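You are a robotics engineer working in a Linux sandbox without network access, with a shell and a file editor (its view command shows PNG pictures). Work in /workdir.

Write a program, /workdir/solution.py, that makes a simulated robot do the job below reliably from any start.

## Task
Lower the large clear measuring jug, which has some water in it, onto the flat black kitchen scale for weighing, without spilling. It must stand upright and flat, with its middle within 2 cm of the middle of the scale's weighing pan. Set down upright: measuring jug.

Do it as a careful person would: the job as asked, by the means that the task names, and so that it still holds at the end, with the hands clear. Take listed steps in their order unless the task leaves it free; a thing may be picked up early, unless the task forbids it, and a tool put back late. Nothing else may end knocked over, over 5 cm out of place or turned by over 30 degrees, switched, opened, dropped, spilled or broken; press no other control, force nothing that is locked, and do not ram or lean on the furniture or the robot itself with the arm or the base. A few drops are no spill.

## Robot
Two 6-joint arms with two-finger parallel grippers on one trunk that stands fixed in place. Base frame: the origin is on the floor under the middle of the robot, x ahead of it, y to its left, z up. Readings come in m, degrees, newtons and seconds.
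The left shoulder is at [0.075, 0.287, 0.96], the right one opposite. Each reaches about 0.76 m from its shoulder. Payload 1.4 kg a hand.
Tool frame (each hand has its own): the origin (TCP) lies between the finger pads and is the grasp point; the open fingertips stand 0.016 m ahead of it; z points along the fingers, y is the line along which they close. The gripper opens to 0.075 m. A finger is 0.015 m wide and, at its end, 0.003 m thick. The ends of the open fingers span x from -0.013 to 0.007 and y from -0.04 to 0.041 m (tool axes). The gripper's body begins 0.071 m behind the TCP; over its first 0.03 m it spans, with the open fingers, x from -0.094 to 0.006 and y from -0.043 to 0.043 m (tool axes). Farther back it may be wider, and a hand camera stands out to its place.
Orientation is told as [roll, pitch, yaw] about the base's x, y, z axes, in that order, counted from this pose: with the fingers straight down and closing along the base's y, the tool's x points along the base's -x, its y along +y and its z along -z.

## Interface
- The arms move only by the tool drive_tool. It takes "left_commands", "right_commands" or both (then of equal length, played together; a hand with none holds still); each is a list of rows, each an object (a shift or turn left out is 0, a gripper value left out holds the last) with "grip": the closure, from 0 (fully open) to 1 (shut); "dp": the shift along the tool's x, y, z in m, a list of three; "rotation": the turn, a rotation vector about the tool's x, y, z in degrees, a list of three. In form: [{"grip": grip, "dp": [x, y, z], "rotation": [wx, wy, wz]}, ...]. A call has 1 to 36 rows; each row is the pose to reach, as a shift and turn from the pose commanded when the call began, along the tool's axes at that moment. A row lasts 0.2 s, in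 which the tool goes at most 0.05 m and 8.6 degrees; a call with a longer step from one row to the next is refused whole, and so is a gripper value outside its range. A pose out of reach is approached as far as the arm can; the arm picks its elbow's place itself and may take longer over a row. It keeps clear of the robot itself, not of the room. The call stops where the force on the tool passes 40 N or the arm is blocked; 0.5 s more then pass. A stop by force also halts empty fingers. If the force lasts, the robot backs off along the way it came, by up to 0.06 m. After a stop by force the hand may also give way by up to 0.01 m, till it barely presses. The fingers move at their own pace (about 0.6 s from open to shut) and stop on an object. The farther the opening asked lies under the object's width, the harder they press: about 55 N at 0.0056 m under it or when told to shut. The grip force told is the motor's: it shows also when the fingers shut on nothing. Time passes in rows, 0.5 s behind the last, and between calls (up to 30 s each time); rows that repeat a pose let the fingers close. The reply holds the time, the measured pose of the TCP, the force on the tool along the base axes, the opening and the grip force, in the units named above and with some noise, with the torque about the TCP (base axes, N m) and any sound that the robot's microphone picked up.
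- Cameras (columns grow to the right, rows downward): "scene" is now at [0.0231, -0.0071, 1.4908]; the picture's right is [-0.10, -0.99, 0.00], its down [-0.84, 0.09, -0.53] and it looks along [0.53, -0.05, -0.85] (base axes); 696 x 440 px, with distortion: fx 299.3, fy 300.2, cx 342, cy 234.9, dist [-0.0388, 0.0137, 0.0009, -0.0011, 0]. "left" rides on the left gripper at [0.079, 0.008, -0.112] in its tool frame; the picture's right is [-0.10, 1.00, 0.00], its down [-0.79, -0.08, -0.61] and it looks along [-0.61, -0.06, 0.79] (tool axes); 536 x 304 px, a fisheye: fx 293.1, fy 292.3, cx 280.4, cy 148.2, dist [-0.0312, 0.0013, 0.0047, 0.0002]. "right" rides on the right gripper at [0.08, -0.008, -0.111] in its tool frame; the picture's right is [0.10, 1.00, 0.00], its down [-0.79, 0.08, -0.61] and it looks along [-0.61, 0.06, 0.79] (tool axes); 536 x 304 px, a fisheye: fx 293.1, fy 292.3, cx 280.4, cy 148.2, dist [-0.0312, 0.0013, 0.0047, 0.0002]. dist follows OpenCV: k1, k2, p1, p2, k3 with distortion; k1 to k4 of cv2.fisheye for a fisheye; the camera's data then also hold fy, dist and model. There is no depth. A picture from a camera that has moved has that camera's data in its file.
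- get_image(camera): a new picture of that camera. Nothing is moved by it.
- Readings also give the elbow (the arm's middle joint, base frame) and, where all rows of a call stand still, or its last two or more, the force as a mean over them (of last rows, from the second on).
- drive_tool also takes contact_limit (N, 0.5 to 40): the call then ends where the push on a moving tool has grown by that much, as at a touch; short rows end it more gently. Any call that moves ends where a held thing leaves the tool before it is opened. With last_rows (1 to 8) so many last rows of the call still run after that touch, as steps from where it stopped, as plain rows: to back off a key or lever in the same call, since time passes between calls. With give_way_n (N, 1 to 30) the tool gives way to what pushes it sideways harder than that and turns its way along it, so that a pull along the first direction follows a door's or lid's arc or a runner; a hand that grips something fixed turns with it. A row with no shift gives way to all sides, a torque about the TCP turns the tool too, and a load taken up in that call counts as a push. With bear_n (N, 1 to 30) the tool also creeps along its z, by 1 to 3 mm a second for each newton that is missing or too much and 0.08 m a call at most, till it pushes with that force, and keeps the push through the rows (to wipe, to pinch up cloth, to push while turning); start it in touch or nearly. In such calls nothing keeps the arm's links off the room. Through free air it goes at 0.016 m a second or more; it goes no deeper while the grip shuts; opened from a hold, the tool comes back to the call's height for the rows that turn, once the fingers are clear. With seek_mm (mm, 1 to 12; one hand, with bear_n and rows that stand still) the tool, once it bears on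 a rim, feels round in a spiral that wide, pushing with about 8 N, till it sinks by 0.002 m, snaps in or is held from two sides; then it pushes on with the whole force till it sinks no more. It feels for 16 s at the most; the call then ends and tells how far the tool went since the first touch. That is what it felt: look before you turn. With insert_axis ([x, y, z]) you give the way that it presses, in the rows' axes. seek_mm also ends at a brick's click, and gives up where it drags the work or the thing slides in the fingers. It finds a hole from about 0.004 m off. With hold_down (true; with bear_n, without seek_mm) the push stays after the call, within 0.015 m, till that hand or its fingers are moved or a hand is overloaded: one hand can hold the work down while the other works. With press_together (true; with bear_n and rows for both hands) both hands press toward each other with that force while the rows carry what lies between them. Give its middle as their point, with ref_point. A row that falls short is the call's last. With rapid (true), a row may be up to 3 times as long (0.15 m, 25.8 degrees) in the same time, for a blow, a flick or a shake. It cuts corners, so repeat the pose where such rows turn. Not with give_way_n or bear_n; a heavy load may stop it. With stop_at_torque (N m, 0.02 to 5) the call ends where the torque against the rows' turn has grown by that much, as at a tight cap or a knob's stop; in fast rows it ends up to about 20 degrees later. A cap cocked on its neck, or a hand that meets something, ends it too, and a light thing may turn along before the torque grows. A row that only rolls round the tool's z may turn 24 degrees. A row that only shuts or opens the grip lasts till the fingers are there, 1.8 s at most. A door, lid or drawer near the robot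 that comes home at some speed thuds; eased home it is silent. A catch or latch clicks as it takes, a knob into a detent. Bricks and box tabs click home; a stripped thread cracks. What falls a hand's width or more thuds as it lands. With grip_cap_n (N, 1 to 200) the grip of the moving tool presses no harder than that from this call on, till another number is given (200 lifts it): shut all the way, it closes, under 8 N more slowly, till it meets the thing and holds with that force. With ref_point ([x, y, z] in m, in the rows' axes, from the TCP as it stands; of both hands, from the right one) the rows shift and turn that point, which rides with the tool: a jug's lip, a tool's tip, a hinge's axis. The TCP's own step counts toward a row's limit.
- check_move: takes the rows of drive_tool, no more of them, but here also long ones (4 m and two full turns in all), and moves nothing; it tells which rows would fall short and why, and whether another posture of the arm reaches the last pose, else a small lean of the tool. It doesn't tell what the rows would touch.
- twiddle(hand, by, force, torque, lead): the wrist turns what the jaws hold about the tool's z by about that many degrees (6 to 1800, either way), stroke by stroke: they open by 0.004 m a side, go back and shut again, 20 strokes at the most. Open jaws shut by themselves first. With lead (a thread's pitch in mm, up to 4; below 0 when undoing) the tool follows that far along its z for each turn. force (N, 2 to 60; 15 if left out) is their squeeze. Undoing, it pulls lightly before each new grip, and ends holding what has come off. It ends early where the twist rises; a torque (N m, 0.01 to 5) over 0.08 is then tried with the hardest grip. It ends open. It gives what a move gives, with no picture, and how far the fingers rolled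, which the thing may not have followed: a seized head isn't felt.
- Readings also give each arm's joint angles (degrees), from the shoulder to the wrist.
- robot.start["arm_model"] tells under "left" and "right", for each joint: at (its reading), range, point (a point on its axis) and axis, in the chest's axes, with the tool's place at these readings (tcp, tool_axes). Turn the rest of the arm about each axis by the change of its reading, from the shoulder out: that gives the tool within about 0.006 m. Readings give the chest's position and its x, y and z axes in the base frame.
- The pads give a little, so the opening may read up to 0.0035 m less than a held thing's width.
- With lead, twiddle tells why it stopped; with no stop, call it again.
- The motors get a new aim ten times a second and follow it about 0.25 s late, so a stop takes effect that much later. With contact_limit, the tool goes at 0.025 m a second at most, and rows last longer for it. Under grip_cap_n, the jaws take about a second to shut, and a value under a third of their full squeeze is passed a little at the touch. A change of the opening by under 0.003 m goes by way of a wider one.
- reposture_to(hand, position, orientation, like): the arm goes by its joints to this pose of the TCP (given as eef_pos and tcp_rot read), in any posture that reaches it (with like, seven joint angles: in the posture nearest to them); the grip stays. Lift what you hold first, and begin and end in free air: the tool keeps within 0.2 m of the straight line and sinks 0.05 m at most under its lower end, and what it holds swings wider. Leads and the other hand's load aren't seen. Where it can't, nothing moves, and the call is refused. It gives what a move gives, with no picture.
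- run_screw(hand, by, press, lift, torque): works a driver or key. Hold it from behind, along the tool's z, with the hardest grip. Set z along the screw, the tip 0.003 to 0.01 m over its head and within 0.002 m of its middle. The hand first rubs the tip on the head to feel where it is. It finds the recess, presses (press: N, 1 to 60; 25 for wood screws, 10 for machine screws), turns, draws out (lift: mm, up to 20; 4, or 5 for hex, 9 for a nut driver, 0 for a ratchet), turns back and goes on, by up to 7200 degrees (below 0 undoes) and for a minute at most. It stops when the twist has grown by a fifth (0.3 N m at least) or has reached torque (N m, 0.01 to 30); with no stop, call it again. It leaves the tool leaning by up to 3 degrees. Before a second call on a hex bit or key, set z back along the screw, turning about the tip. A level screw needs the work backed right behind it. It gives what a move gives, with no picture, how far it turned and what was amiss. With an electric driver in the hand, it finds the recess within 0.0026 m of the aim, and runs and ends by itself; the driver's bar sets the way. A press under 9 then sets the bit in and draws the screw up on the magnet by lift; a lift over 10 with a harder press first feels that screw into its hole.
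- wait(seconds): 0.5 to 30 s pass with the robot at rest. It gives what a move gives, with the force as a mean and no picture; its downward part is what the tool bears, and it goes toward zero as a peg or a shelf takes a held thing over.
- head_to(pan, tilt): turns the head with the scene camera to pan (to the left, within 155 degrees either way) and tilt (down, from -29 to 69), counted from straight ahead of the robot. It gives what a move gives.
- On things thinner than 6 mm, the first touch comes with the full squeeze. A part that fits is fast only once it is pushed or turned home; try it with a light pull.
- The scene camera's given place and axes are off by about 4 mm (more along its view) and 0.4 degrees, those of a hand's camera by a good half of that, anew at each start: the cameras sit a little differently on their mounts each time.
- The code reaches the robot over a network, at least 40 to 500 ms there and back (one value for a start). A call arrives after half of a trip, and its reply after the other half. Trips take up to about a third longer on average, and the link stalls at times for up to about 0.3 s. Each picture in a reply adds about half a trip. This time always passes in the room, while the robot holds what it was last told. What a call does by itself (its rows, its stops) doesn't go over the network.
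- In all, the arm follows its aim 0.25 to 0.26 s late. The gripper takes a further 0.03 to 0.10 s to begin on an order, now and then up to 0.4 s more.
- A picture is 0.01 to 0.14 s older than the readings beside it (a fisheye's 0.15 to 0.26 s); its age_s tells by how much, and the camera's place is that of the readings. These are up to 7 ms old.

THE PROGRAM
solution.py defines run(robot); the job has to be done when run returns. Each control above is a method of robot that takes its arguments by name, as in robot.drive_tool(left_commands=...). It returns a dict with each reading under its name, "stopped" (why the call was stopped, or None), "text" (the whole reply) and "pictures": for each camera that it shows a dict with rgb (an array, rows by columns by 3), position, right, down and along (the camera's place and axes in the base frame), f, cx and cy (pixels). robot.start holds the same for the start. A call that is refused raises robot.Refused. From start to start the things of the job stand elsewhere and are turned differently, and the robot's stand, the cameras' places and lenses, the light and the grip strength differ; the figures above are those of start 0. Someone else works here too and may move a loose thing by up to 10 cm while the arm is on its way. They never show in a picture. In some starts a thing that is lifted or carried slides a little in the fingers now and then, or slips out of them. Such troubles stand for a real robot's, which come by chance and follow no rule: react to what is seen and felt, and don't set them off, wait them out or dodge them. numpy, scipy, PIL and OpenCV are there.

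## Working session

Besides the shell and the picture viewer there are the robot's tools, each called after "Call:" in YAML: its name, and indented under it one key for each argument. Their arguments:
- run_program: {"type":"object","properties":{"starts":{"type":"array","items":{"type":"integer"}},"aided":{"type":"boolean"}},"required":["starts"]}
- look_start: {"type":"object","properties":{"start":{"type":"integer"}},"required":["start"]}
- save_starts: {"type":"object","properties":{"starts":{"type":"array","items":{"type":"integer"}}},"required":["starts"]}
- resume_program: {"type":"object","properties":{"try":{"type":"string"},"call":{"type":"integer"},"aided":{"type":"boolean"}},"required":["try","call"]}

Start 0 reads:
time: 0.0
left_eef_pos: [0.2565, 0.0944, 0.9988]
left_tcp_rot: [0.3, -0.2, -0.2]
left_wrist_force: [-0.7, 0.6, -0.5]
left_wrist_torque: [0.04, 0.0, 0.0]
left_finger_gap: 0.0751
left_grip_force: 0.1
left_joint angles: [40.7, 9.9, 0.0, 89.5, 80.7, 90.4, 40.5]
left_elbow: [0.11, 0.2571, 1.22]
right_eef_pos: [0.2636, -0.4654, 1.0241]
right_tcp_rot: [-0.6, -0.1, -0.3]
right_wrist_force: [1.5, 0.2, 0.4]
right_wrist_torque: [-0.03, 0.03, 0.0]
right_finger_gap: 0.0751
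right_grip_force: 0.1
right_joint angles: [-33.5, 5.9, 0.0, 88.3, 85.4, 90.5, -33.2]
right_elbow: [0.0989, -0.3261, 1.223]
chest position: [-0.0, 0.0, 0.9599]
chest axes: [[1.0, -0.0002, 0.0], [0.0002, 1.0, 0.0], [0.0, 0.0, 1.0]]
head pan, tilt: [-5.9, 58.1]
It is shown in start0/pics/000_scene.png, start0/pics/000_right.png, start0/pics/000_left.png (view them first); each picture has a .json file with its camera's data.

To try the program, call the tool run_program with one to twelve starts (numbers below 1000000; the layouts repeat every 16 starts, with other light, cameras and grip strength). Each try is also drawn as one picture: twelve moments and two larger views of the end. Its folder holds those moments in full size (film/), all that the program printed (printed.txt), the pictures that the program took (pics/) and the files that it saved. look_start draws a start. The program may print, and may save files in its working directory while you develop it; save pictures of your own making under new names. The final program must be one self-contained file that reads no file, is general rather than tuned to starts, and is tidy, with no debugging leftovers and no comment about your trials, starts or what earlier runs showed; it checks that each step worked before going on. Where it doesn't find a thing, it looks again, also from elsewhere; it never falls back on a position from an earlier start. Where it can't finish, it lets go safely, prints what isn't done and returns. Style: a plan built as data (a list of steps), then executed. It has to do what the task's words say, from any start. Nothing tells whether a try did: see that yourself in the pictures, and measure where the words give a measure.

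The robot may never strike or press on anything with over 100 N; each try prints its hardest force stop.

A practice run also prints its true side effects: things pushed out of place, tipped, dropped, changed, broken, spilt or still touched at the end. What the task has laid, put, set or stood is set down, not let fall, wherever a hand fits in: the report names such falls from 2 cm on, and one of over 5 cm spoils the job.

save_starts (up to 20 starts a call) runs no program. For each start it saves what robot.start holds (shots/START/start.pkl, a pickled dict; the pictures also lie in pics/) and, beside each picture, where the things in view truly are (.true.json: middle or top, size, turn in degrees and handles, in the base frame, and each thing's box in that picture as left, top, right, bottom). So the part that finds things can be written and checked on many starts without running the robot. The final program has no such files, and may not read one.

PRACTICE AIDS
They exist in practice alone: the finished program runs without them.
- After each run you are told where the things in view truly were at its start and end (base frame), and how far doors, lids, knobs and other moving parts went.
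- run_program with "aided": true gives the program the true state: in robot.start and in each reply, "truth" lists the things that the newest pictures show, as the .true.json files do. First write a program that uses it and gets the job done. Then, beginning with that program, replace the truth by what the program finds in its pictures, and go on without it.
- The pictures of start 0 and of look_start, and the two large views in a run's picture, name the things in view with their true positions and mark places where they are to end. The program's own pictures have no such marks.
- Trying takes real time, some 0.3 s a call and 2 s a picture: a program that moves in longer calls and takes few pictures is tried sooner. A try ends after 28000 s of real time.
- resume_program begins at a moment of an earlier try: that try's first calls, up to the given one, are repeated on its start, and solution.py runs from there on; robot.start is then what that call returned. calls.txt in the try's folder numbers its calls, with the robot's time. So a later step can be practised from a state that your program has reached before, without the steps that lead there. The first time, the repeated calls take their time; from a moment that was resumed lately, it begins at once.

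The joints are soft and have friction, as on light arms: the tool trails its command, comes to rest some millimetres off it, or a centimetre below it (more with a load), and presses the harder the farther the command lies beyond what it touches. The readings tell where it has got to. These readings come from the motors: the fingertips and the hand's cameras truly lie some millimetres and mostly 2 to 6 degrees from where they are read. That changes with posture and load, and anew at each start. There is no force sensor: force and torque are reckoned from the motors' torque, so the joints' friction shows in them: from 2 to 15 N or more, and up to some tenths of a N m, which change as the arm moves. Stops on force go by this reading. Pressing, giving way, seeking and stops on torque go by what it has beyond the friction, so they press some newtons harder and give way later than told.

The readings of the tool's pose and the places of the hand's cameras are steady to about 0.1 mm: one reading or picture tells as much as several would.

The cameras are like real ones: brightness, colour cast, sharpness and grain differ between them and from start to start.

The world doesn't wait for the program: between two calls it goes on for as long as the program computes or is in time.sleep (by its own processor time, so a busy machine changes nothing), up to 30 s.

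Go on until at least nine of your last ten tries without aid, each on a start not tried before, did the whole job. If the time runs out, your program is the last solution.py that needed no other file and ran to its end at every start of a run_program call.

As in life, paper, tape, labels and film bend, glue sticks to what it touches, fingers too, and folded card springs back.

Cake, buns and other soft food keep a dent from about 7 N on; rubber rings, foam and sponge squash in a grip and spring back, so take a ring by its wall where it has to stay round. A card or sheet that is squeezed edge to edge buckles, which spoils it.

```bash
cd /workdir; ls -laR . | head -50; cat start0/pics/*.json; nproc; python3 -c "import cv2, scipy, numpy; print(cv2.__version__, scipy.__version__, numpy.__version__)"
```

```text
.:
total 16
drwxr-xr-x  4 agent agent 4096 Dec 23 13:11 .
drwxr-xr-x 22 root  root  4096 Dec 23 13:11 ..
drwxr-xr-x  2 agent agent 4096 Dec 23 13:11 pics
drwxr-xr-x  3 agent agent 4096 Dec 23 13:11 start0

./pics:
total 8
drwxr-xr-x 2 agent agent 4096 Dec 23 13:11 .
drwxr-xr-x 4 agent agent 4096 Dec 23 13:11 ..

./start0:
total 12
drwxr-xr-x 3 agent agent 4096 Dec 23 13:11 .
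drwxr-xr-x 4 agent agent 4096 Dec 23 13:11 ..
drwxr-xr-x 2 agent agent 4096 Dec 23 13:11 pics

./start0/pics:
total 808
drwxr-xr-x 2 agent agent   4096 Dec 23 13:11 .
drwxr-xr-x 3 agent agent   4096 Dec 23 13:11 ..
-rw-r--r-- 1 agent agent    271 Jan  1  1970 000_left.json
-rw-r--r-- 1 agent agent 201791 Jan  1  1970 000_left.png
-rw-r--r-- 1 agent agent    276 Jan  1  1970 000_right.json
-rw-r--r-- 1 agent agent 199666 Jan  1  1970 000_right.png
-rw-r--r-- 1 agent agent    278 Jan  1  1970 000_scene.json
-rw-r--r-- 1 agent agent 401324 Jan  1  1970 000_scene.png
{"position": [0.1767, 0.1014, 1.109], "right": [0.1003, 0.9949, 0.0044], "down": [0.7858, -0.0819, 0.6131], "along": [0.6103, -0.058, -0.79], "f": 293.1, "cx": 280.4, "cy": 148.2, "fy": 292.3, "dist": [-0.0312, 0.0013, 0.0047, 0.0002], "model": "fisheye", "age_s": 0.221}{"position": [0.1828, -0.4718, 1.1351], "right": [-0.0943, 0.9954, -0.0128], "down": [0.7873, 0.0825, 0.6111], "along": [0.6094, 0.0476, -0.7915], "f": 293.1, "cx": 280.4, "cy": 148.2, "fy": 292.3, "dist": [-0.0312, 0.0013, 0.0047, 0.0002], "model": "fisheye", "age_s": 0.167}{"position": [0.0231, -0.0071, 1.4908], "right": [-0.1027, -0.9947, 0.0], "down": [-0.8442, 0.0872, -0.5289], "along": [0.5261, -0.0543, -0.8487], "f": 299.3, "cx": 342.0, "cy": 234.9, "fy": 300.2, "dist": [-0.0388, 0.0137, 0.0009, -0.0011, 0], "model": "radial", "age_s": 0.11}2
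4.12.0 1.16.1 2.3.5
```

View /workdir/start0/pics/000_scene.png

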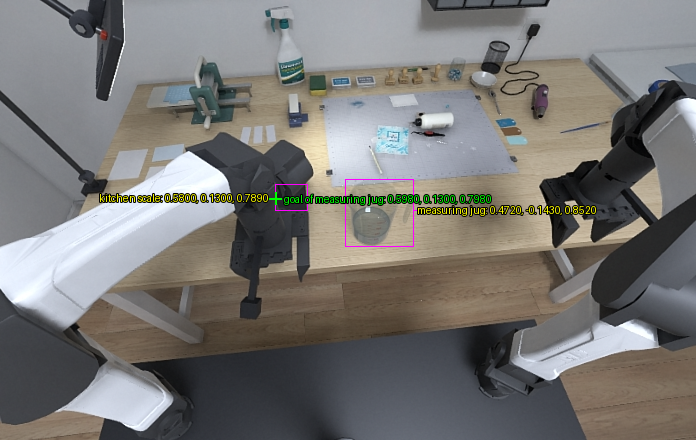

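View /workdir/start0/pics/000_right.png

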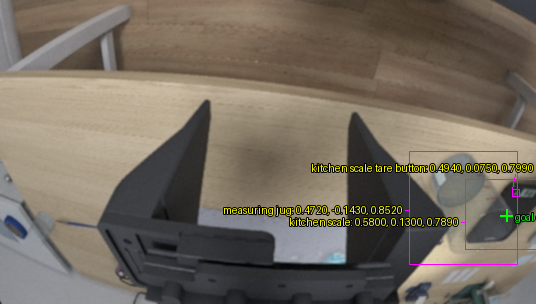

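View /workdir/start0/pics/000_left.png

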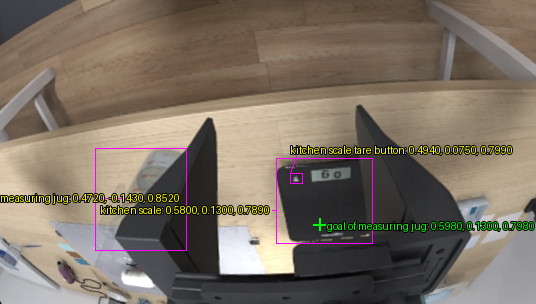

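Call:
save_starts:
  starts: [0,1,2,3,4,5,6,7,8,9,10,11,12,13,14,15]

```text
shots/0: start.pkl, pics/000_scene.true.json, pics/000_right.true.json, pics/000_left.true.json
shots/1: start.pkl, pics/000_scene.true.json, pics/000_right.true.json, pics/000_left.true.json
shots/2: start.pkl, pics/000_scene.true.json, pics/000_right.true.json, pics/000_left.true.json
shots/3: start.pkl, pics/000_scene.true.json, pics/000_right.true.json, pics/000_left.true.json
shots/4: start.pkl, pics/000_scene.true.json, pics/000_right.true.json, pics/000_left.true.json
shots/5: start.pkl, pics/000_scene.true.json, pics/000_right.true.json, pics/000_left.true.json
shots/6: start.pkl, pics/000_scene.true.json, pics/000_right.true.json, pics/000_left.true.json
shots/7: start.pkl, pics/000_scene.true.json, pics/000_right.true.json, pics/000_left.true.json
shots/8: start.pkl, pics/000_scene.true.json, pics/000_right.true.json, pics/000_left.true.json
shots/9: start.pkl, pics/000_scene.true.json, pics/000_right.true.json, pics/000_left.true.json
shots/10: start.pkl, pics/000_scene.true.json, pics/000_right.true.json, pics/000_left.true.json
shots/11: start.pkl, pics/000_scene.true.json, pics/000_right.true.json, pics/000_left.true.json
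shots/12: start.pkl, pics/000_scene.true.json, pics/000_right.true.json, pics/000_left.true.json
shots/13: start.pkl, pics/000_scene.true.json, pics/000_right.true.json, pics/000_left.true.json
shots/14: start.pkl, pics/000_scene.true.json, pics/000_right.true.json, pics/000_left.true.json
shots/15: start.pkl, pics/000_scene.true.json, pics/000_right.true.json, pics/000_left.true.json
```

```bash
cd /workdir; ls shots/0/pics; cat shots/0/pics/*.true.json; python3 -c "
import pickle
d=pickle.load(open('shots/0/start.pkl','rb'))
for k,v in d.items():
    if k=='pictures':
        for c,p in v.items(): print(c,{a:(b if a!='rgb' else b.shape) for a,b in p.items()})
    else: print(k,':',v)
"
```

```text
000_left.json
000_left.png
000_left.true.json
000_right.json
000_right.png
000_right.true.json
000_scene.json
000_scene.png
000_scene.true.json
{"time_s": 0.0, "things": [{"name": "measuring jug", "centre": [0.472, -0.143, 0.852], "size": [0.173, 0.12, 0.145], "yaw": -90.0, "tilt": 0, "foot_top_z": [0.78, 0.925], "handles": [[0.472, -0.223, 0.86]], "box": [95, 148, 186, 250]}, {"name": "kitchen scale pan", "top": [0.598, 0.13, 0.798], "size": [0.146, 0.14], "yaw": -90.0}, {"name": "kitchen scale tare button", "centre": [0.494, 0.075, 0.799], "handles": [[0.494, 0.075, 0.801]], "moves": "slides", "axis": [0.0, 0.0, -1.0], "now": -0.0, "shut_open": [0.0, 0.002], "box": [290, 173, 302, 183]}, {"name": "kitchen scale", "centre": [0.58, 0.13, 0.789], "size": [0.17, 0.22, 0.018], "yaw": -90.0, "tilt": 0, "foot_top_z": [0.78, 0.798], "box": [276, 158, 372, 243]}]}{"time_s": 0.0, "things": [{"name": "measuring jug", "centre": [0.472, -0.143, 0.852], "size": [0.173, 0.12, 0.145], "yaw": -90.0, "tilt": 0, "foot_top_z": [0.78, 0.925], "handles": [[0.472, -0.223, 0.86]], "box": [409, 151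, 517, 264]}, {"name": "kitchen scale pan", "top": [0.598, 0.13, 0.798], "size": [0.146, 0.14], "yaw": -90.0}, {"name": "kitchen scale tare button", "centre": [0.494, 0.075, 0.799], "handles": [[0.494, 0.075, 0.801]], "moves": "slides", "axis": [0.0, 0.0, -1.0], "now": -0.0, "shut_open": [0.0, 0.002], "box": [512, 189, 519, 196]}, {"name": "kitchen scale", "centre": [0.58, 0.13, 0.789], "size": [0.17, 0.22, 0.018], "yaw": -90.0, "tilt": 0, "foot_top_z": [0.78, 0.798], "box": [465, 179, 548, 249]}]}{"time_s": 0.0, "things": [{"name": "measuring jug", "centre": [0.472, -0.143, 0.852], "size": [0.173, 0.12, 0.145], "yaw": -90.0, "tilt": 0, "foot_top_z": [0.78, 0.925], "handles": [[0.472, -0.223, 0.86]], "box": [345, 179, 413, 246]}, {"name": "kitchen scale pan", "top": [0.598, 0.13, 0.798], "size": [0.146, 0.14], "yaw": -90.0}, {"name": "kitchen scale tare button", "centre": [0.494, 0.075, 0.799], "handles": [[0.494, 0.075, 0.801]], "moves": "slides", "axis": [0.0, 0.0, -1.0], "now": -0.0, "shut_open": [0.0, 0.002]}, {"name": "kitchen scale", "centre": [0.58, 0.13, 0.789], "size": [0.17, 0.22, 0.018], "yaw": -90.0, "tilt": 0, "foot_top_z": [0.78, 0.798], "box": [275, 184, 307, 210]}]}stopped : None
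text : time: 0.0
left_eef_pos: [0.2565, 0.0944, 0.9988]
left_tcp_rot: [0.3, -0.2, -0.2]
left_wrist_force: [-0.7, 0.6, -0.5]
left_wrist_torque: [0.04, 0.0, 0.0]
left_finger_gap: 0.0751
left_grip_force: 0.1
left_joint angles: [40.7, 9.9, 0.0, 89.5, 80.7, 90.4, 40.5]
left_elbow: [0.11, 0.2571, 1.22]
right_eef_pos: [0.2636, -0.4654, 1.0241]
right_tcp_rot: [-0.6, -0.1, -0.3]
right_wrist_force: [1.5, 0.2, 0.4]
right_wrist_torque: [-0.03, 0.03, 0.0]
right_finger_gap: 0.0751
right_grip_force: 0.1
right_joint angles: [-33.5, 5.9, 0.0, 88.3, 85.4, 90.5, -33.2]
right_elbow: [0.0989, -0.3261, 1.223]
chest position: [-0.0, 0.0, 0.9599]
chest axes: [[1.0, -0.0002, 0.0], [0.0002, 1.0, 0.0], [0.0, 0.0, 1.0]]
head pan, tilt: [-5.9, 58.1]
time : 0.0
left_eef_pos : [0.2565, 0.0944, 0.9988]
left_tcp_rot : [0.3, -0.2, -0.2]
left_wrist_force : [-0.7, 0.6, -0.5]
left_wrist_torque : [0.04, 0.0, 0.0]
left_finger_gap : 0.0751
left_grip_force : 0.1
left_joint angles : [40.7, 9.9, 0.0, 89.5, 80.7, 90.4, 40.5]
left_elbow : [0.11, 0.2571, 1.22]
right_eef_pos : [0.2636, -0.4654, 1.0241]
right_tcp_rot : [-0.6, -0.1, -0.3]
right_wrist_force : [1.5, 0.2, 0.4]
right_wrist_torque : [-0.03, 0.03, 0.0]
right_finger_gap : 0.0751
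right_grip_force : 0.1
right_joint angles : [-33.5, 5.9, 0.0, 88.3, 85.4, 90.5, -33.2]
right_elbow : [0.0989, -0.3261, 1.223]
chest position : [-0.0, 0.0, 0.9599]
chest axes : [[1.0, -0.0002, 0.0], [0.0002, 1.0, 0.0], [0.0, 0.0, 1.0]]
head pan, tilt : [-5.9, 58.1]
scene {'position': array([ 0.0231, -0.0071,  1.4908]), 'right': array([-0.1027, -0.9947,  0.    ]), 'down': array([-0.8442,  0.0872, -0.5289]), 'along': array([ 0.5261, -0.0543, -0.8487]), 'f': 299.3, 'cx': 342.0, 'cy': 234.9, 'fy': 300.2, 'dist': array([-0.0388,  0.0137,  0.0009, -0.0011,  0.    ]), 'model': 'radial', 'age_s': 0.11, 'rgb': (440, 696, 3)}
right {'position': array([ 0.1828, -0.4718,  1.1351]), 'right': array([-0.0943,  0.9954, -0.0128]), 'down': array([0.7873, 0.0825, 0.6111]), 'along': array([ 0.6094,  0.0476, -0.7915]), 'f': 293.1, 'cx': 280.4, 'cy': 148.2, 'fy': 292.3, 'dist': array([-0.0312,  0.0013,  0.0047,  0.0002]), 'model': 'fisheye', 'age_s': 0.167, 'rgb': (304, 536, 3)}
left {'position': array([0.1767, 0.1014, 1.109 ]), 'right': array([0.1003, 0.9949, 0.0044]), 'down': array([ 0.7858, -0.0819,  0.6131]), 'along': array([ 0.6103, -0.058 , -0.79  ]), 'f': 293.1, 'cx': 280.4, 'cy': 148.2, 'fy': 292.3, 'dist': array([-0.0312,  0.0013,  0.0047,  0.0002]), 'model': 'fisheye', 'age_s': 0.221, 'rgb': (304, 536, 3)}
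arm_model : {'left': {'at': [40.7, 9.9, 0.0, 89.51, 80.68, 90.35, 40.47], 'range': [[-148.0, 173.0], [-88.0, 118.0], [0.0, 0.0], [2.0, 175.0], [-88.0, 88.0], [2.0, 178.0], [-118.0, 118.0]], 'point': [[0.06, 0.3, -0.0409], [0.0751, 0.2869, 0.0], [0.0751, 0.2869, 0.0], [0.1096, 0.2573, 0.2601], [0.3002, 0.0933, 0.2792], [0.3301, 0.0676, 0.2051], [0.3003, 0.0936, 0.1699]], 'axis': [[0.0, 0.0, -1.0], [0.6521, 0.7581, 0.0], [0.0, 0.0, 0.0], [0.6521, 0.7581, 0.0], [0.6521, 0.7581, 0.0], [0.7581, -0.6521, -0.0016], [-0.0028, -0.0057, 1.0]], 'slides': [False, False, False, False, False, False, False], 'tcp': [0.2566, 0.0945, 0.0388], 'tool_axes': [[-1.0, 0.004, -0.0028], [0.004, 1.0, 0.0057], [0.0028, 0.0057, -1.0]]}, 'right': {'at': [-33.5, 5.95, 0.0, 88.29, 85.36, 90.5, -33.24], 'range': [[-148.0, 173.0], [-88.0, 118.0], [0.0, 0.0], [2.0, 175.0], [-88.0, 88.0], [2.0, 178.0], [-118.0, 118.0]], 'point': [[0.06, -0.3, -0.0409], [0.0767, -0.311, 0.0], [0.0767, -0.311, 0.0], [0.0995, -0.3261, 0.2626], [0.3069, -0.4634, 0.3043], [0.3403, -0.4855, 0.2306], [0.3074, -0.4641, 0.195]], 'axis': [[0.0, 0.0, 1.0], [0.5519, 0.8339, 0.0], [0.0, 0.0, 0.0], [0.5519, 0.8339, 0.0], [0.5519, 0.8339, 0.0], [-0.8339, 0.5519, -0.0072], [0.0011, -0.0113, -0.9999]], 'slides': [False, False, False, False, False, False, False], 'tcp': [0.2636, -0.4654, 0.064], 'tool_axes': [[-1.0, 0.0045, -0.0012], [0.0046, 0.9999, -0.0113], [0.0011, -0.0113, -0.9999]]}}
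```

```bash
cd /workdir; python3 -c "
from PIL import Image
for g in range(4):
    im=Image.new('RGB',(696*2,440*2))
    for i in range(4):
        im.paste(Image.open(f'shots/{g*4+i}/pics/000_scene.png'),(696*(i%2),440*(i//2)))
    im.save(f'pics/m{g}.png')
"
```

```text
(no output)
```

View /workdir/pics/m0.png

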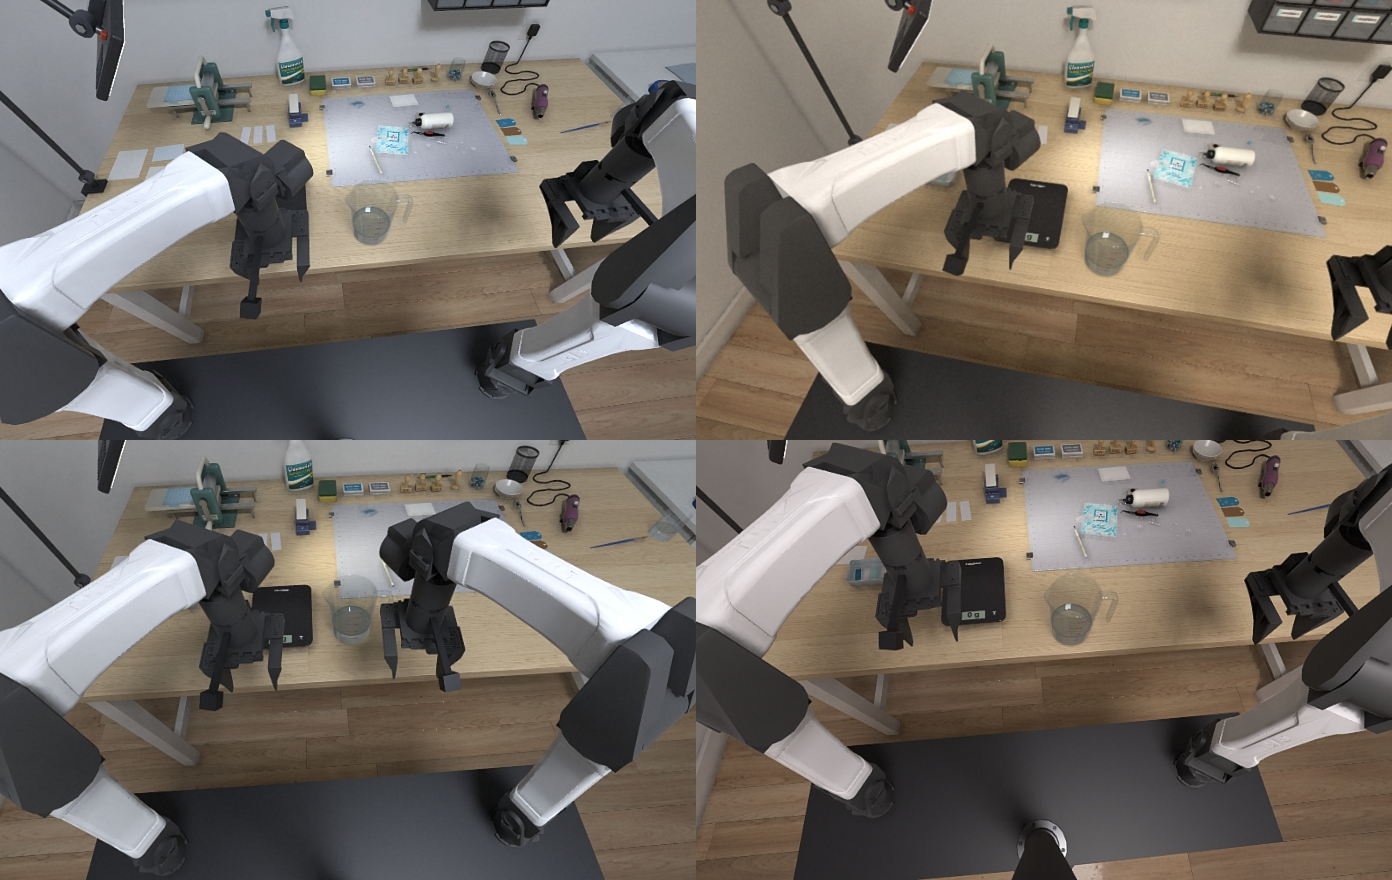

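View /workdir/pics/m1.png

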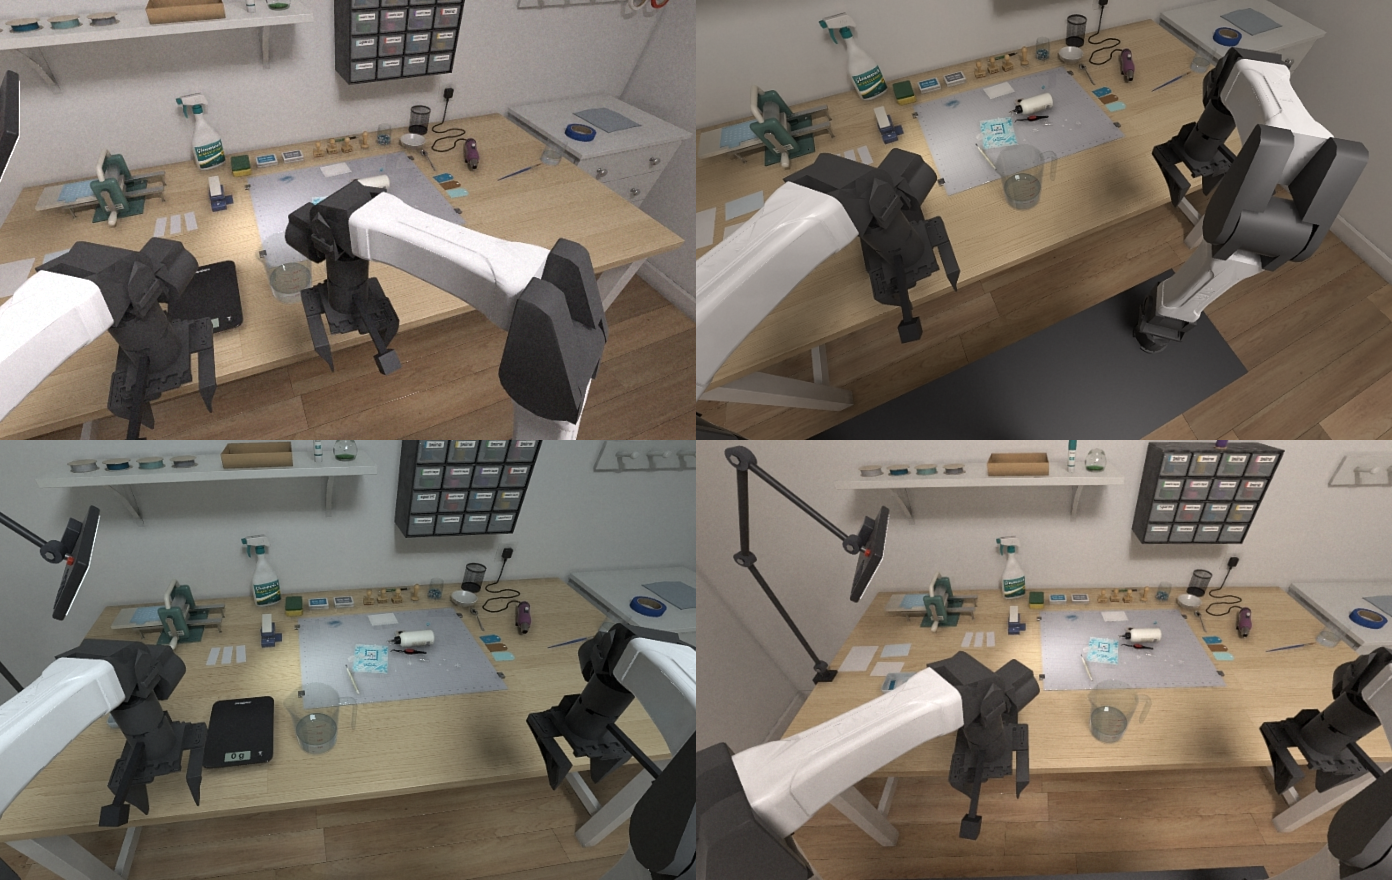

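View /workdir/pics/m2.png

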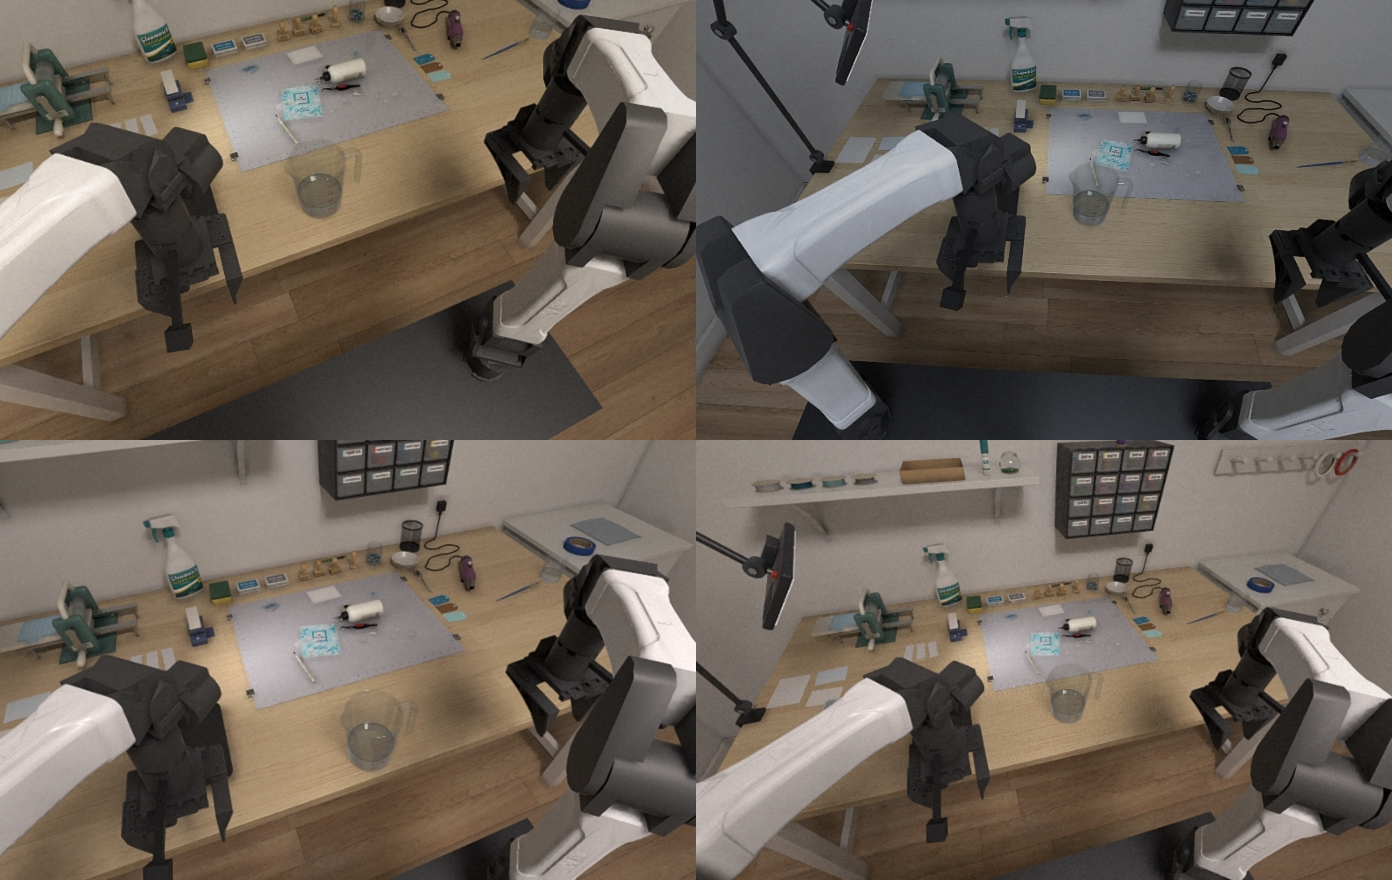

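View /workdir/pics/m3.png

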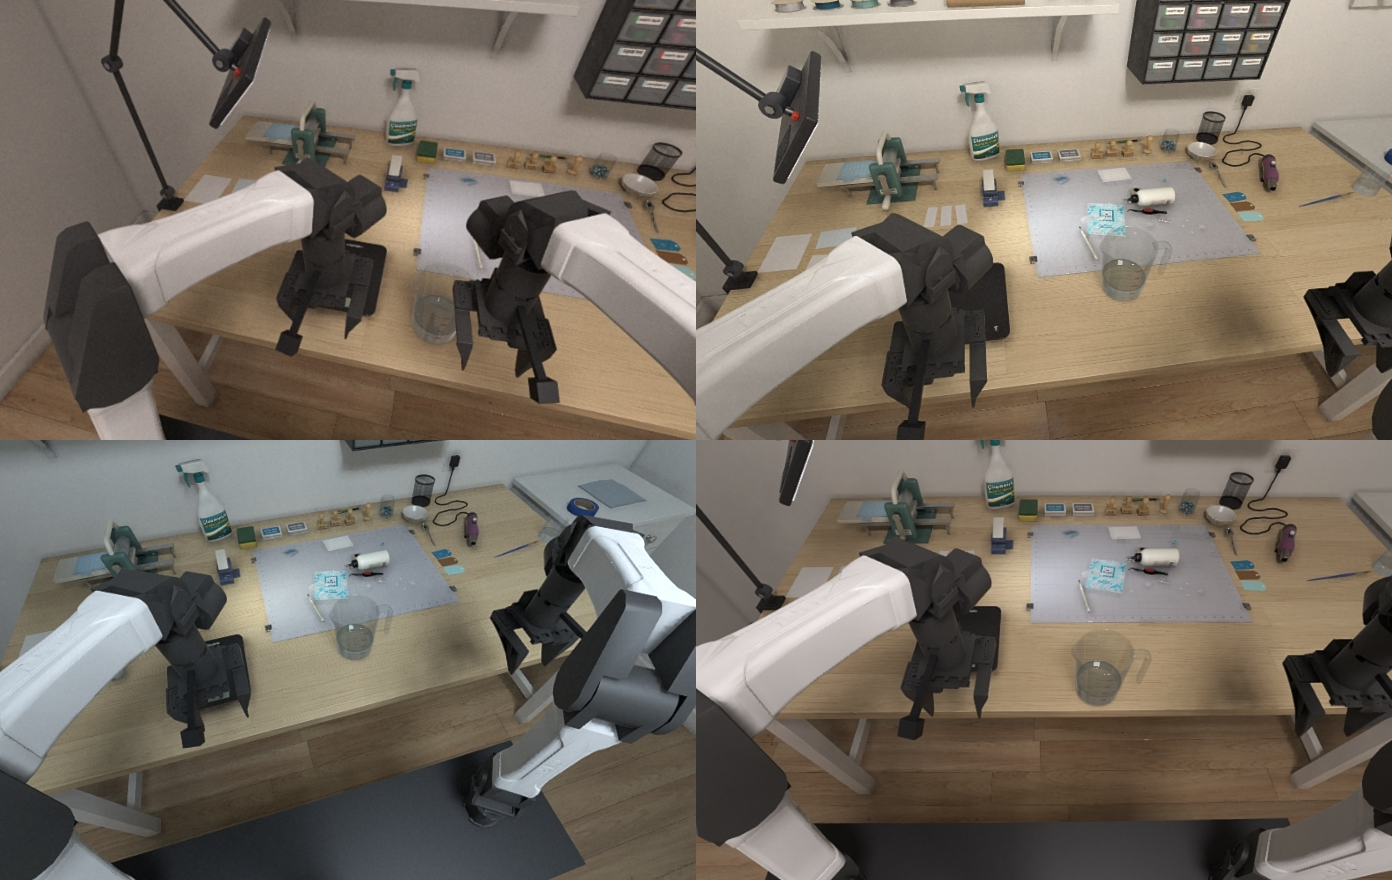

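```bash
cd /workdir; python3 -c "
import json,pickle
for s in range(16):
    d=pickle.load(open(f'shots/{s}/start.pkl','rb'))
    th={}
    for c in ['scene','left','right']:
        for t in json.load(open(f'shots/{s}/pics/000_{c}.true.json'))['things']: th[t['name']]=t
    print(s,d['left_eef_pos'],d['right_eef_pos'],d['chest position'],d['head pan, tilt'],d['pictures']['scene']['position'],d['pictures']['scene']['f'],d['pictures']['scene']['rgb'].shape)
    for n,t in th.items(): print('   ',{k:v for k,v in t.items() if k not in('box','moves','axis','now','shut_open')})
"
```

```text
0 [0.2565, 0.0944, 0.9988] [0.2636, -0.4654, 1.0241] [-0.0, 0.0, 0.9599] [-5.9, 58.1] [ 0.0231 -0.0071  1.4908] 299.3 (440, 696, 3)
    {'name': 'measuring jug', 'centre': [0.472, -0.143, 0.852], 'size': [0.173, 0.12, 0.145], 'yaw': -90.0, 'tilt': 0, 'foot_top_z': [0.78, 0.925], 'handles': [[0.472, -0.223, 0.86]]}
    {'name': 'kitchen scale pan', 'top': [0.598, 0.13, 0.798], 'size': [0.146, 0.14], 'yaw': -90.0}
    {'name': 'kitchen scale tare button', 'centre': [0.494, 0.075, 0.799], 'handles': [[0.494, 0.075, 0.801]]}
    {'name': 'kitchen scale', 'centre': [0.58, 0.13, 0.789], 'size': [0.17, 0.22, 0.018], 'yaw': -90.0, 'tilt': 0, 'foot_top_z': [0.78, 0.798]}
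1 [0.3007, 0.1468, 0.9999] [0.2691, -0.4512, 0.9978] [0.0001, -0.0, 0.9601] [10.2, 55.2] [0.0254 0.0127 1.4943] 335.1 (440, 696, 3)
    {'name': 'measuring jug', 'centre': [0.474, -0.085, 0.852], 'size': [0.173, 0.12, 0.145], 'yaw': -90.0, 'tilt': 0, 'foot_top_z': [0.78, 0.925], 'handles': [[0.474, -0.165, 0.86]]}
    {'name': 'kitchen scale pan', 'top': [0.598, 0.13, 0.798], 'size': [0.146, 0.14], 'yaw': -90.0}
    {'name': 'kitchen scale tare button', 'centre': [0.494, 0.075, 0.799], 'handles': [[0.494, 0.075, 0.801]]}
    {'name': 'kitchen scale', 'centre': [0.58, 0.13, 0.789], 'size': [0.17, 0.22, 0.018], 'yaw': -90.0, 'tilt': 0, 'foot_top_z': [0.78, 0.798]}
    {'name': 'filming light switch', 'centre': [0.6, 0.331, 1.257], 'handles': [[0.6, 0.332, 1.258]]}
2 [0.3024, 0.1403, 0.9995] [0.3041, -0.1448, 1.0028] [0.0, -0.0001, 0.9601] [-4.2, 59.7] [ 0.0214 -0.0049  1.4887] 326.9 (440, 696, 3)
    {'name': 'measuring jug', 'centre': [0.573, -0.074, 0.852], 'size': [0.173, 0.12, 0.145], 'yaw': -90.0, 'tilt': 0, 'foot_top_z': [0.78, 0.925], 'handles': [[0.573, -0.154, 0.86]]}
    {'name': 'kitchen scale pan', 'top': [0.648, 0.13, 0.798], 'size': [0.146, 0.14], 'yaw': -90.0}
    {'name': 'kitchen scale tare button', 'centre': [0.544, 0.075, 0.799], 'handles': [[0.544, 0.075, 0.801]]}
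    {'name': 'kitchen scale', 'centre': [0.63, 0.13, 0.789], 'size': [0.17, 0.22, 0.018], 'yaw': -90.0, 'tilt': 0, 'foot_top_z': [0.78, 0.798]}
3 [0.2963, 0.1513, 1.026] [0.2634, -0.4625, 0.9972] [0.0001, -0.0, 0.9601] [-4.9, 66.3] [ 0.0133 -0.005   1.4815] 314.3 (440, 696, 3)
    {'name': 'measuring jug', 'centre': [0.439, -0.133, 0.852], 'size': [0.173, 0.12, 0.145], 'yaw': -90.0, 'tilt': 0, 'foot_top_z': [0.78, 0.925], 'handles': [[0.439, -0.213, 0.86]]}
    {'name': 'kitchen scale pan', 'top': [0.598, 0.13, 0.798], 'size': [0.146, 0.14], 'yaw': -90.0}
    {'name': 'kitchen scale tare button', 'centre': [0.494, 0.075, 0.799], 'handles': [[0.494, 0.075, 0.801]]}
    {'name': 'kitchen scale', 'centre': [0.58, 0.13, 0.789], 'size': [0.17, 0.22, 0.018], 'yaw': -90.0, 'tilt': 0, 'foot_top_z': [0.78, 0.798]}
4 [0.3053, 0.1311, 0.9996] [0.3094, -0.127, 0.9995] [-0.0001, -0.0001, 0.96] [-17.9, 42.0] [ 0.0344 -0.026   1.5125] 369.7 (440, 696, 3)
    {'name': 'measuring jug', 'centre': [0.653, -0.098, 0.852], 'size': [0.173, 0.12, 0.145], 'yaw': -90.0, 'tilt': 0, 'foot_top_z': [0.78, 0.925], 'handles': [[0.653, -0.178, 0.86]]}
    {'name': 'kitchen scale pan', 'top': [0.698, 0.13, 0.798], 'size': [0.146, 0.14], 'yaw': -90.0}
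    {'name': 'kitchen scale tare button', 'centre': [0.594, 0.075, 0.799], 'handles': [[0.594, 0.075, 0.801]]}
    {'name': 'kitchen scale', 'centre': [0.68, 0.13, 0.789], 'size': [0.17, 0.22, 0.018], 'yaw': -90.0, 'tilt': 0, 'foot_top_z': [0.78, 0.798]}
5 [0.2651, 0.0623, 1.0] [0.2422, -0.4771, 1.0039] [0.0001, -0.0001, 0.96] [-24.8, 58.3] [ 0.0169 -0.029   1.4905] 314.2 (440, 696, 3)
    {'name': 'measuring jug', 'centre': [0.548, -0.246, 0.852], 'size': [0.173, 0.12, 0.145], 'yaw': -90.0, 'tilt': 0, 'foot_top_z': [0.78, 0.925], 'handles': [[0.548, -0.326, 0.86]]}
    {'name': 'kitchen scale pan', 'top': [0.598, 0.13, 0.798], 'size': [0.146, 0.14], 'yaw': -90.0}
    {'name': 'kitchen scale tare button', 'centre': [0.494, 0.075, 0.799], 'handles': [[0.494, 0.075, 0.801]]}
    {'name': 'kitchen scale', 'centre': [0.58, 0.13, 0.789], 'size': [0.17, 0.22, 0.018], 'yaw': -90.0, 'tilt': 0, 'foot_top_z': [0.78, 0.798]}
6 [0.3262, 0.2212, 0.9999] [0.281, -0.4352, 0.9964] [-0.0, -0.0001, 0.96] [-6.9, 43.0] [ 0.0372 -0.0101  1.511 ] 346.7 (440, 696, 3)
    {'name': 'measuring jug', 'centre': [0.584, -0.03, 0.852], 'size': [0.173, 0.12, 0.145], 'yaw': -90.0, 'tilt': 0, 'foot_top_z': [0.78, 0.925], 'handles': [[0.584, -0.11, 0.86]]}
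    {'name': 'kitchen scale pan', 'top': [0.648, 0.18, 0.798], 'size': [0.146, 0.14], 'yaw': -90.0}
    {'name': 'kitchen scale tare button', 'centre': [0.544, 0.125, 0.799], 'handles': [[0.544, 0.125, 0.801]]}
    {'name': 'kitchen scale', 'centre': [0.63, 0.18, 0.789], 'size': [0.17, 0.22, 0.018], 'yaw': -90.0, 'tilt': 0, 'foot_top_z': [0.78, 0.798]}
    {'name': 'filming light switch', 'centre': [0.65, 0.381, 1.257], 'handles': [[0.65, 0.382, 1.258]]}
7 [0.2628, 0.0759, 0.9996] [0.2503, -0.4789, 0.9984] [-0.0, -0.0002, 0.96] [-1.7, 45.1] [ 0.036  -0.0025  1.508 ] 302.6 (440, 696, 3)
    {'name': 'measuring jug', 'centre': [0.536, -0.226, 0.852], 'size': [0.173, 0.12, 0.145], 'yaw': -90.0, 'tilt': 0, 'foot_top_z': [0.78, 0.925], 'handles': [[0.536, -0.306, 0.86]]}
    {'name': 'kitchen scale pan', 'top': [0.648, 0.13, 0.798], 'size': [0.146, 0.14], 'yaw': -90.0}
    {'name': 'kitchen scale tare button', 'centre': [0.544, 0.075, 0.799], 'handles': [[0.544, 0.075, 0.801]]}
    {'name': 'kitchen scale', 'centre': [0.63, 0.13, 0.789], 'size': [0.17, 0.22, 0.018], 'yaw': -90.0, 'tilt': 0, 'foot_top_z': [0.78, 0.798]}
8 [0.2642, 0.0734, 0.9999] [0.2552, -0.4744, 0.9979] [-0.0, 0.0, 0.9601] [-22.5, 58.0] [ 0.0182 -0.0266  1.4908] 370.7 (440, 696, 3)
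    {'name': 'measuring jug', 'centre': [0.528, -0.2, 0.852], 'size': [0.173, 0.12, 0.145], 'yaw': -90.0, 'tilt': 0, 'foot_top_z': [0.78, 0.925], 'handles': [[0.528, -0.28, 0.86]]}
    {'name': 'kitchen scale pan', 'top': [0.648, 0.13, 0.798], 'size': [0.146, 0.14], 'yaw': -90.0}
    {'name': 'kitchen scale tare button', 'centre': [0.544, 0.075, 0.799], 'handles': [[0.544, 0.075, 0.801]]}
    {'name': 'kitchen scale', 'centre': [0.63, 0.13, 0.789], 'size': [0.17, 0.22, 0.018], 'yaw': -90.0, 'tilt': 0, 'foot_top_z': [0.78, 0.798]}
9 [0.2546, 0.0958, 1.0307] [0.269, -0.4525, 0.9976] [-0.0, -0.0002, 0.9599] [2.6, 54.5] [0.0272 0.0033 1.4952] 316.1 (440, 696, 3)
    {'name': 'measuring jug', 'centre': [0.623, -0.13, 0.852], 'size': [0.173, 0.12, 0.145], 'yaw': -90.0, 'tilt': 0, 'foot_top_z': [0.78, 0.925], 'handles': [[0.623, -0.21, 0.86]]}
    {'name': 'kitchen scale pan', 'top': [0.648, 0.18, 0.798], 'size': [0.146, 0.14], 'yaw': -90.0}
    {'name': 'kitchen scale tare button', 'centre': [0.544, 0.125, 0.799], 'handles': [[0.544, 0.125, 0.801]]}
10 [0.2618, 0.0793, 1.0006] [0.2409, -0.4854, 1.0188] [0.0, 0.0, 0.96] [-20.7, 46.3] [ 0.0299 -0.0287  1.5063] 372.5 (440, 696, 3)
    {'name': 'measuring jug', 'centre': [0.431, -0.264, 0.852], 'size': [0.173, 0.12, 0.145], 'yaw': -90.0, 'tilt': 0, 'foot_top_z': [0.78, 0.925], 'handles': [[0.431, -0.344, 0.86]]}
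    {'name': 'kitchen scale pan', 'top': [0.598, 0.13, 0.798], 'size': [0.146, 0.14], 'yaw': -90.0}
    {'name': 'kitchen scale tare button', 'centre': [0.494, 0.075, 0.799], 'handles': [[0.494, 0.075, 0.801]]}
    {'name': 'kitchen scale', 'centre': [0.58, 0.13, 0.789], 'size': [0.17, 0.22, 0.018], 'yaw': -90.0, 'tilt': 0, 'foot_top_z': [0.78, 0.798]}
11 [0.2637, 0.0664, 1.0001] [0.2452, -0.4826, 0.9977] [-0.0, 0.0001, 0.9598] [-14.5, 45.2] [ 0.0334 -0.0206  1.5079] 293.6 (440, 696, 3)
    {'name': 'measuring jug', 'centre': [0.556, -0.258, 0.852], 'size': [0.173, 0.12, 0.145], 'yaw': -90.0, 'tilt': 0, 'foot_top_z': [0.78, 0.925], 'handles': [[0.556, -0.338, 0.86]]}
    {'name': 'kitchen scale pan', 'top': [0.648, 0.13, 0.798], 'size': [0.146, 0.14], 'yaw': -90.0}
    {'name': 'kitchen scale tare button', 'centre': [0.544, 0.075, 0.799], 'handles': [[0.544, 0.075, 0.801]]}
    {'name': 'kitchen scale', 'centre': [0.63, 0.13, 0.789], 'size': [0.17, 0.22, 0.018], 'yaw': -90.0, 'tilt': 0, 'foot_top_z': [0.78, 0.798]}
12 [0.3101, 0.1199, 0.9995] [0.302, -0.1396, 0.9993] [-0.0002, -0.0001, 0.96] [13.2, 45.9] [0.0333 0.0186 1.5069] 365.4 (440, 696, 3)
    {'name': 'measuring jug', 'centre': [0.491, -0.103, 0.852], 'size': [0.173, 0.12, 0.145], 'yaw': -90.0, 'tilt': 0, 'foot_top_z': [0.78, 0.925], 'handles': [[0.491, -0.183, 0.86]]}
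    {'name': 'kitchen scale pan', 'top': [0.598, 0.13, 0.798], 'size': [0.146, 0.14], 'yaw': -90.0}
    {'name': 'kitchen scale tare button', 'centre': [0.494, 0.075, 0.799], 'handles': [[0.494, 0.075, 0.801]]}
    {'name': 'kitchen scale', 'centre': [0.58, 0.13, 0.789], 'size': [0.17, 0.22, 0.018], 'yaw': -90.0, 'tilt': 0, 'foot_top_z': [0.78, 0.798]}
    {'name': 'filming light switch', 'centre': [0.6, 0.331, 1.257], 'handles': [[0.6, 0.332, 1.258]]}
13 [0.2603, 0.0846, 0.9997] [0.2323, -0.4999, 0.9977] [-0.0, 0.0, 0.96] [-7.5, 43.6] [ 0.0365 -0.0109  1.5101] 371.3 (440, 696, 3)
    {'name': 'measuring jug', 'centre': [0.586, -0.301, 0.852], 'size': [0.173, 0.12, 0.145], 'yaw': -90.0, 'tilt': 0, 'foot_top_z': [0.78, 0.925], 'handles': [[0.586, -0.381, 0.86]]}
    {'name': 'kitchen scale pan', 'top': [0.598, 0.08, 0.798], 'size': [0.146, 0.14], 'yaw': -90.0}
    {'name': 'kitchen scale tare button', 'centre': [0.494, 0.025, 0.799], 'handles': [[0.494, 0.025, 0.801]]}
    {'name': 'kitchen scale', 'centre': [0.58, 0.08, 0.789], 'size': [0.17, 0.22, 0.018], 'yaw': -90.0, 'tilt': 0, 'foot_top_z': [0.78, 0.798]}
14 [0.3112, 0.1193, 0.9998] [0.2583, -0.4709, 0.9974] [0.0001, -0.0, 0.96] [-16.6, 56.8] [ 0.022  -0.0202  1.4924] 314.7 (440, 696, 3)
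    {'name': 'measuring jug', 'centre': [0.558, -0.223, 0.852], 'size': [0.173, 0.12, 0.145], 'yaw': -90.0, 'tilt': 0, 'foot_top_z': [0.78, 0.925], 'handles': [[0.558, -0.303, 0.86]]}
    {'name': 'kitchen scale pan', 'top': [0.598, 0.18, 0.798], 'size': [0.146, 0.14], 'yaw': -90.0}
    {'name': 'kitchen scale tare button', 'centre': [0.494, 0.125, 0.799], 'handles': [[0.494, 0.125, 0.801]]}
    {'name': 'kitchen scale', 'centre': [0.58, 0.18, 0.789], 'size': [0.17, 0.22, 0.018], 'yaw': -90.0, 'tilt': 0, 'foot_top_z': [0.78, 0.798]}
15 [0.3043, 0.1349, 0.9995] [0.2656, -0.4556, 0.9958] [-0.0, -0.0001, 0.9601] [-0.3, 55.3] [ 2.6400e-02 -4.0000e-04  1.4942e+00] 355.6 (440, 696, 3)
    {'name': 'measuring jug', 'centre': [0.479, -0.156, 0.852], 'size': [0.173, 0.12, 0.145], 'yaw': -90.0, 'tilt': 0, 'foot_top_z': [0.78, 0.925], 'handles': [[0.479, -0.236, 0.86]]}
    {'name': 'kitchen scale pan', 'top': [0.648, 0.18, 0.798], 'size': [0.146, 0.14], 'yaw': -90.0}
    {'name': 'kitchen scale tare button', 'centre': [0.544, 0.125, 0.799], 'handles': [[0.544, 0.125, 0.801]]}
    {'name': 'kitchen scale', 'centre': [0.63, 0.18, 0.789], 'size': [0.17, 0.22, 0.018], 'yaw': -90.0, 'tilt': 0, 'foot_top_z': [0.78, 0.798]}
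```

```bash
cd /workdir; python3 -c "
from PIL import Image
import json
im=Image.new('RGB',(1500,1000))
for i,s in enumerate([1,6,10,15,13,9]):
    t=[t for t in json.load(open(f'shots/{s}/pics/000_scene.true.json'))['things'] if t['name']=='measuring jug'][0]
    b=t['box'];cx=(b[0]+b[2])//2;cy=(b[1]+b[3])//2
    im.paste(Image.open(f'shots/{s}/pics/000_scene.png').crop((cx-55,cy-55,cx+55,cy+55)).resize((500,500),Image.BICUBIC),(500*(i%3),500*(i//3)))
im.save('pics/z.png')
"
```

```text
(no output)
```

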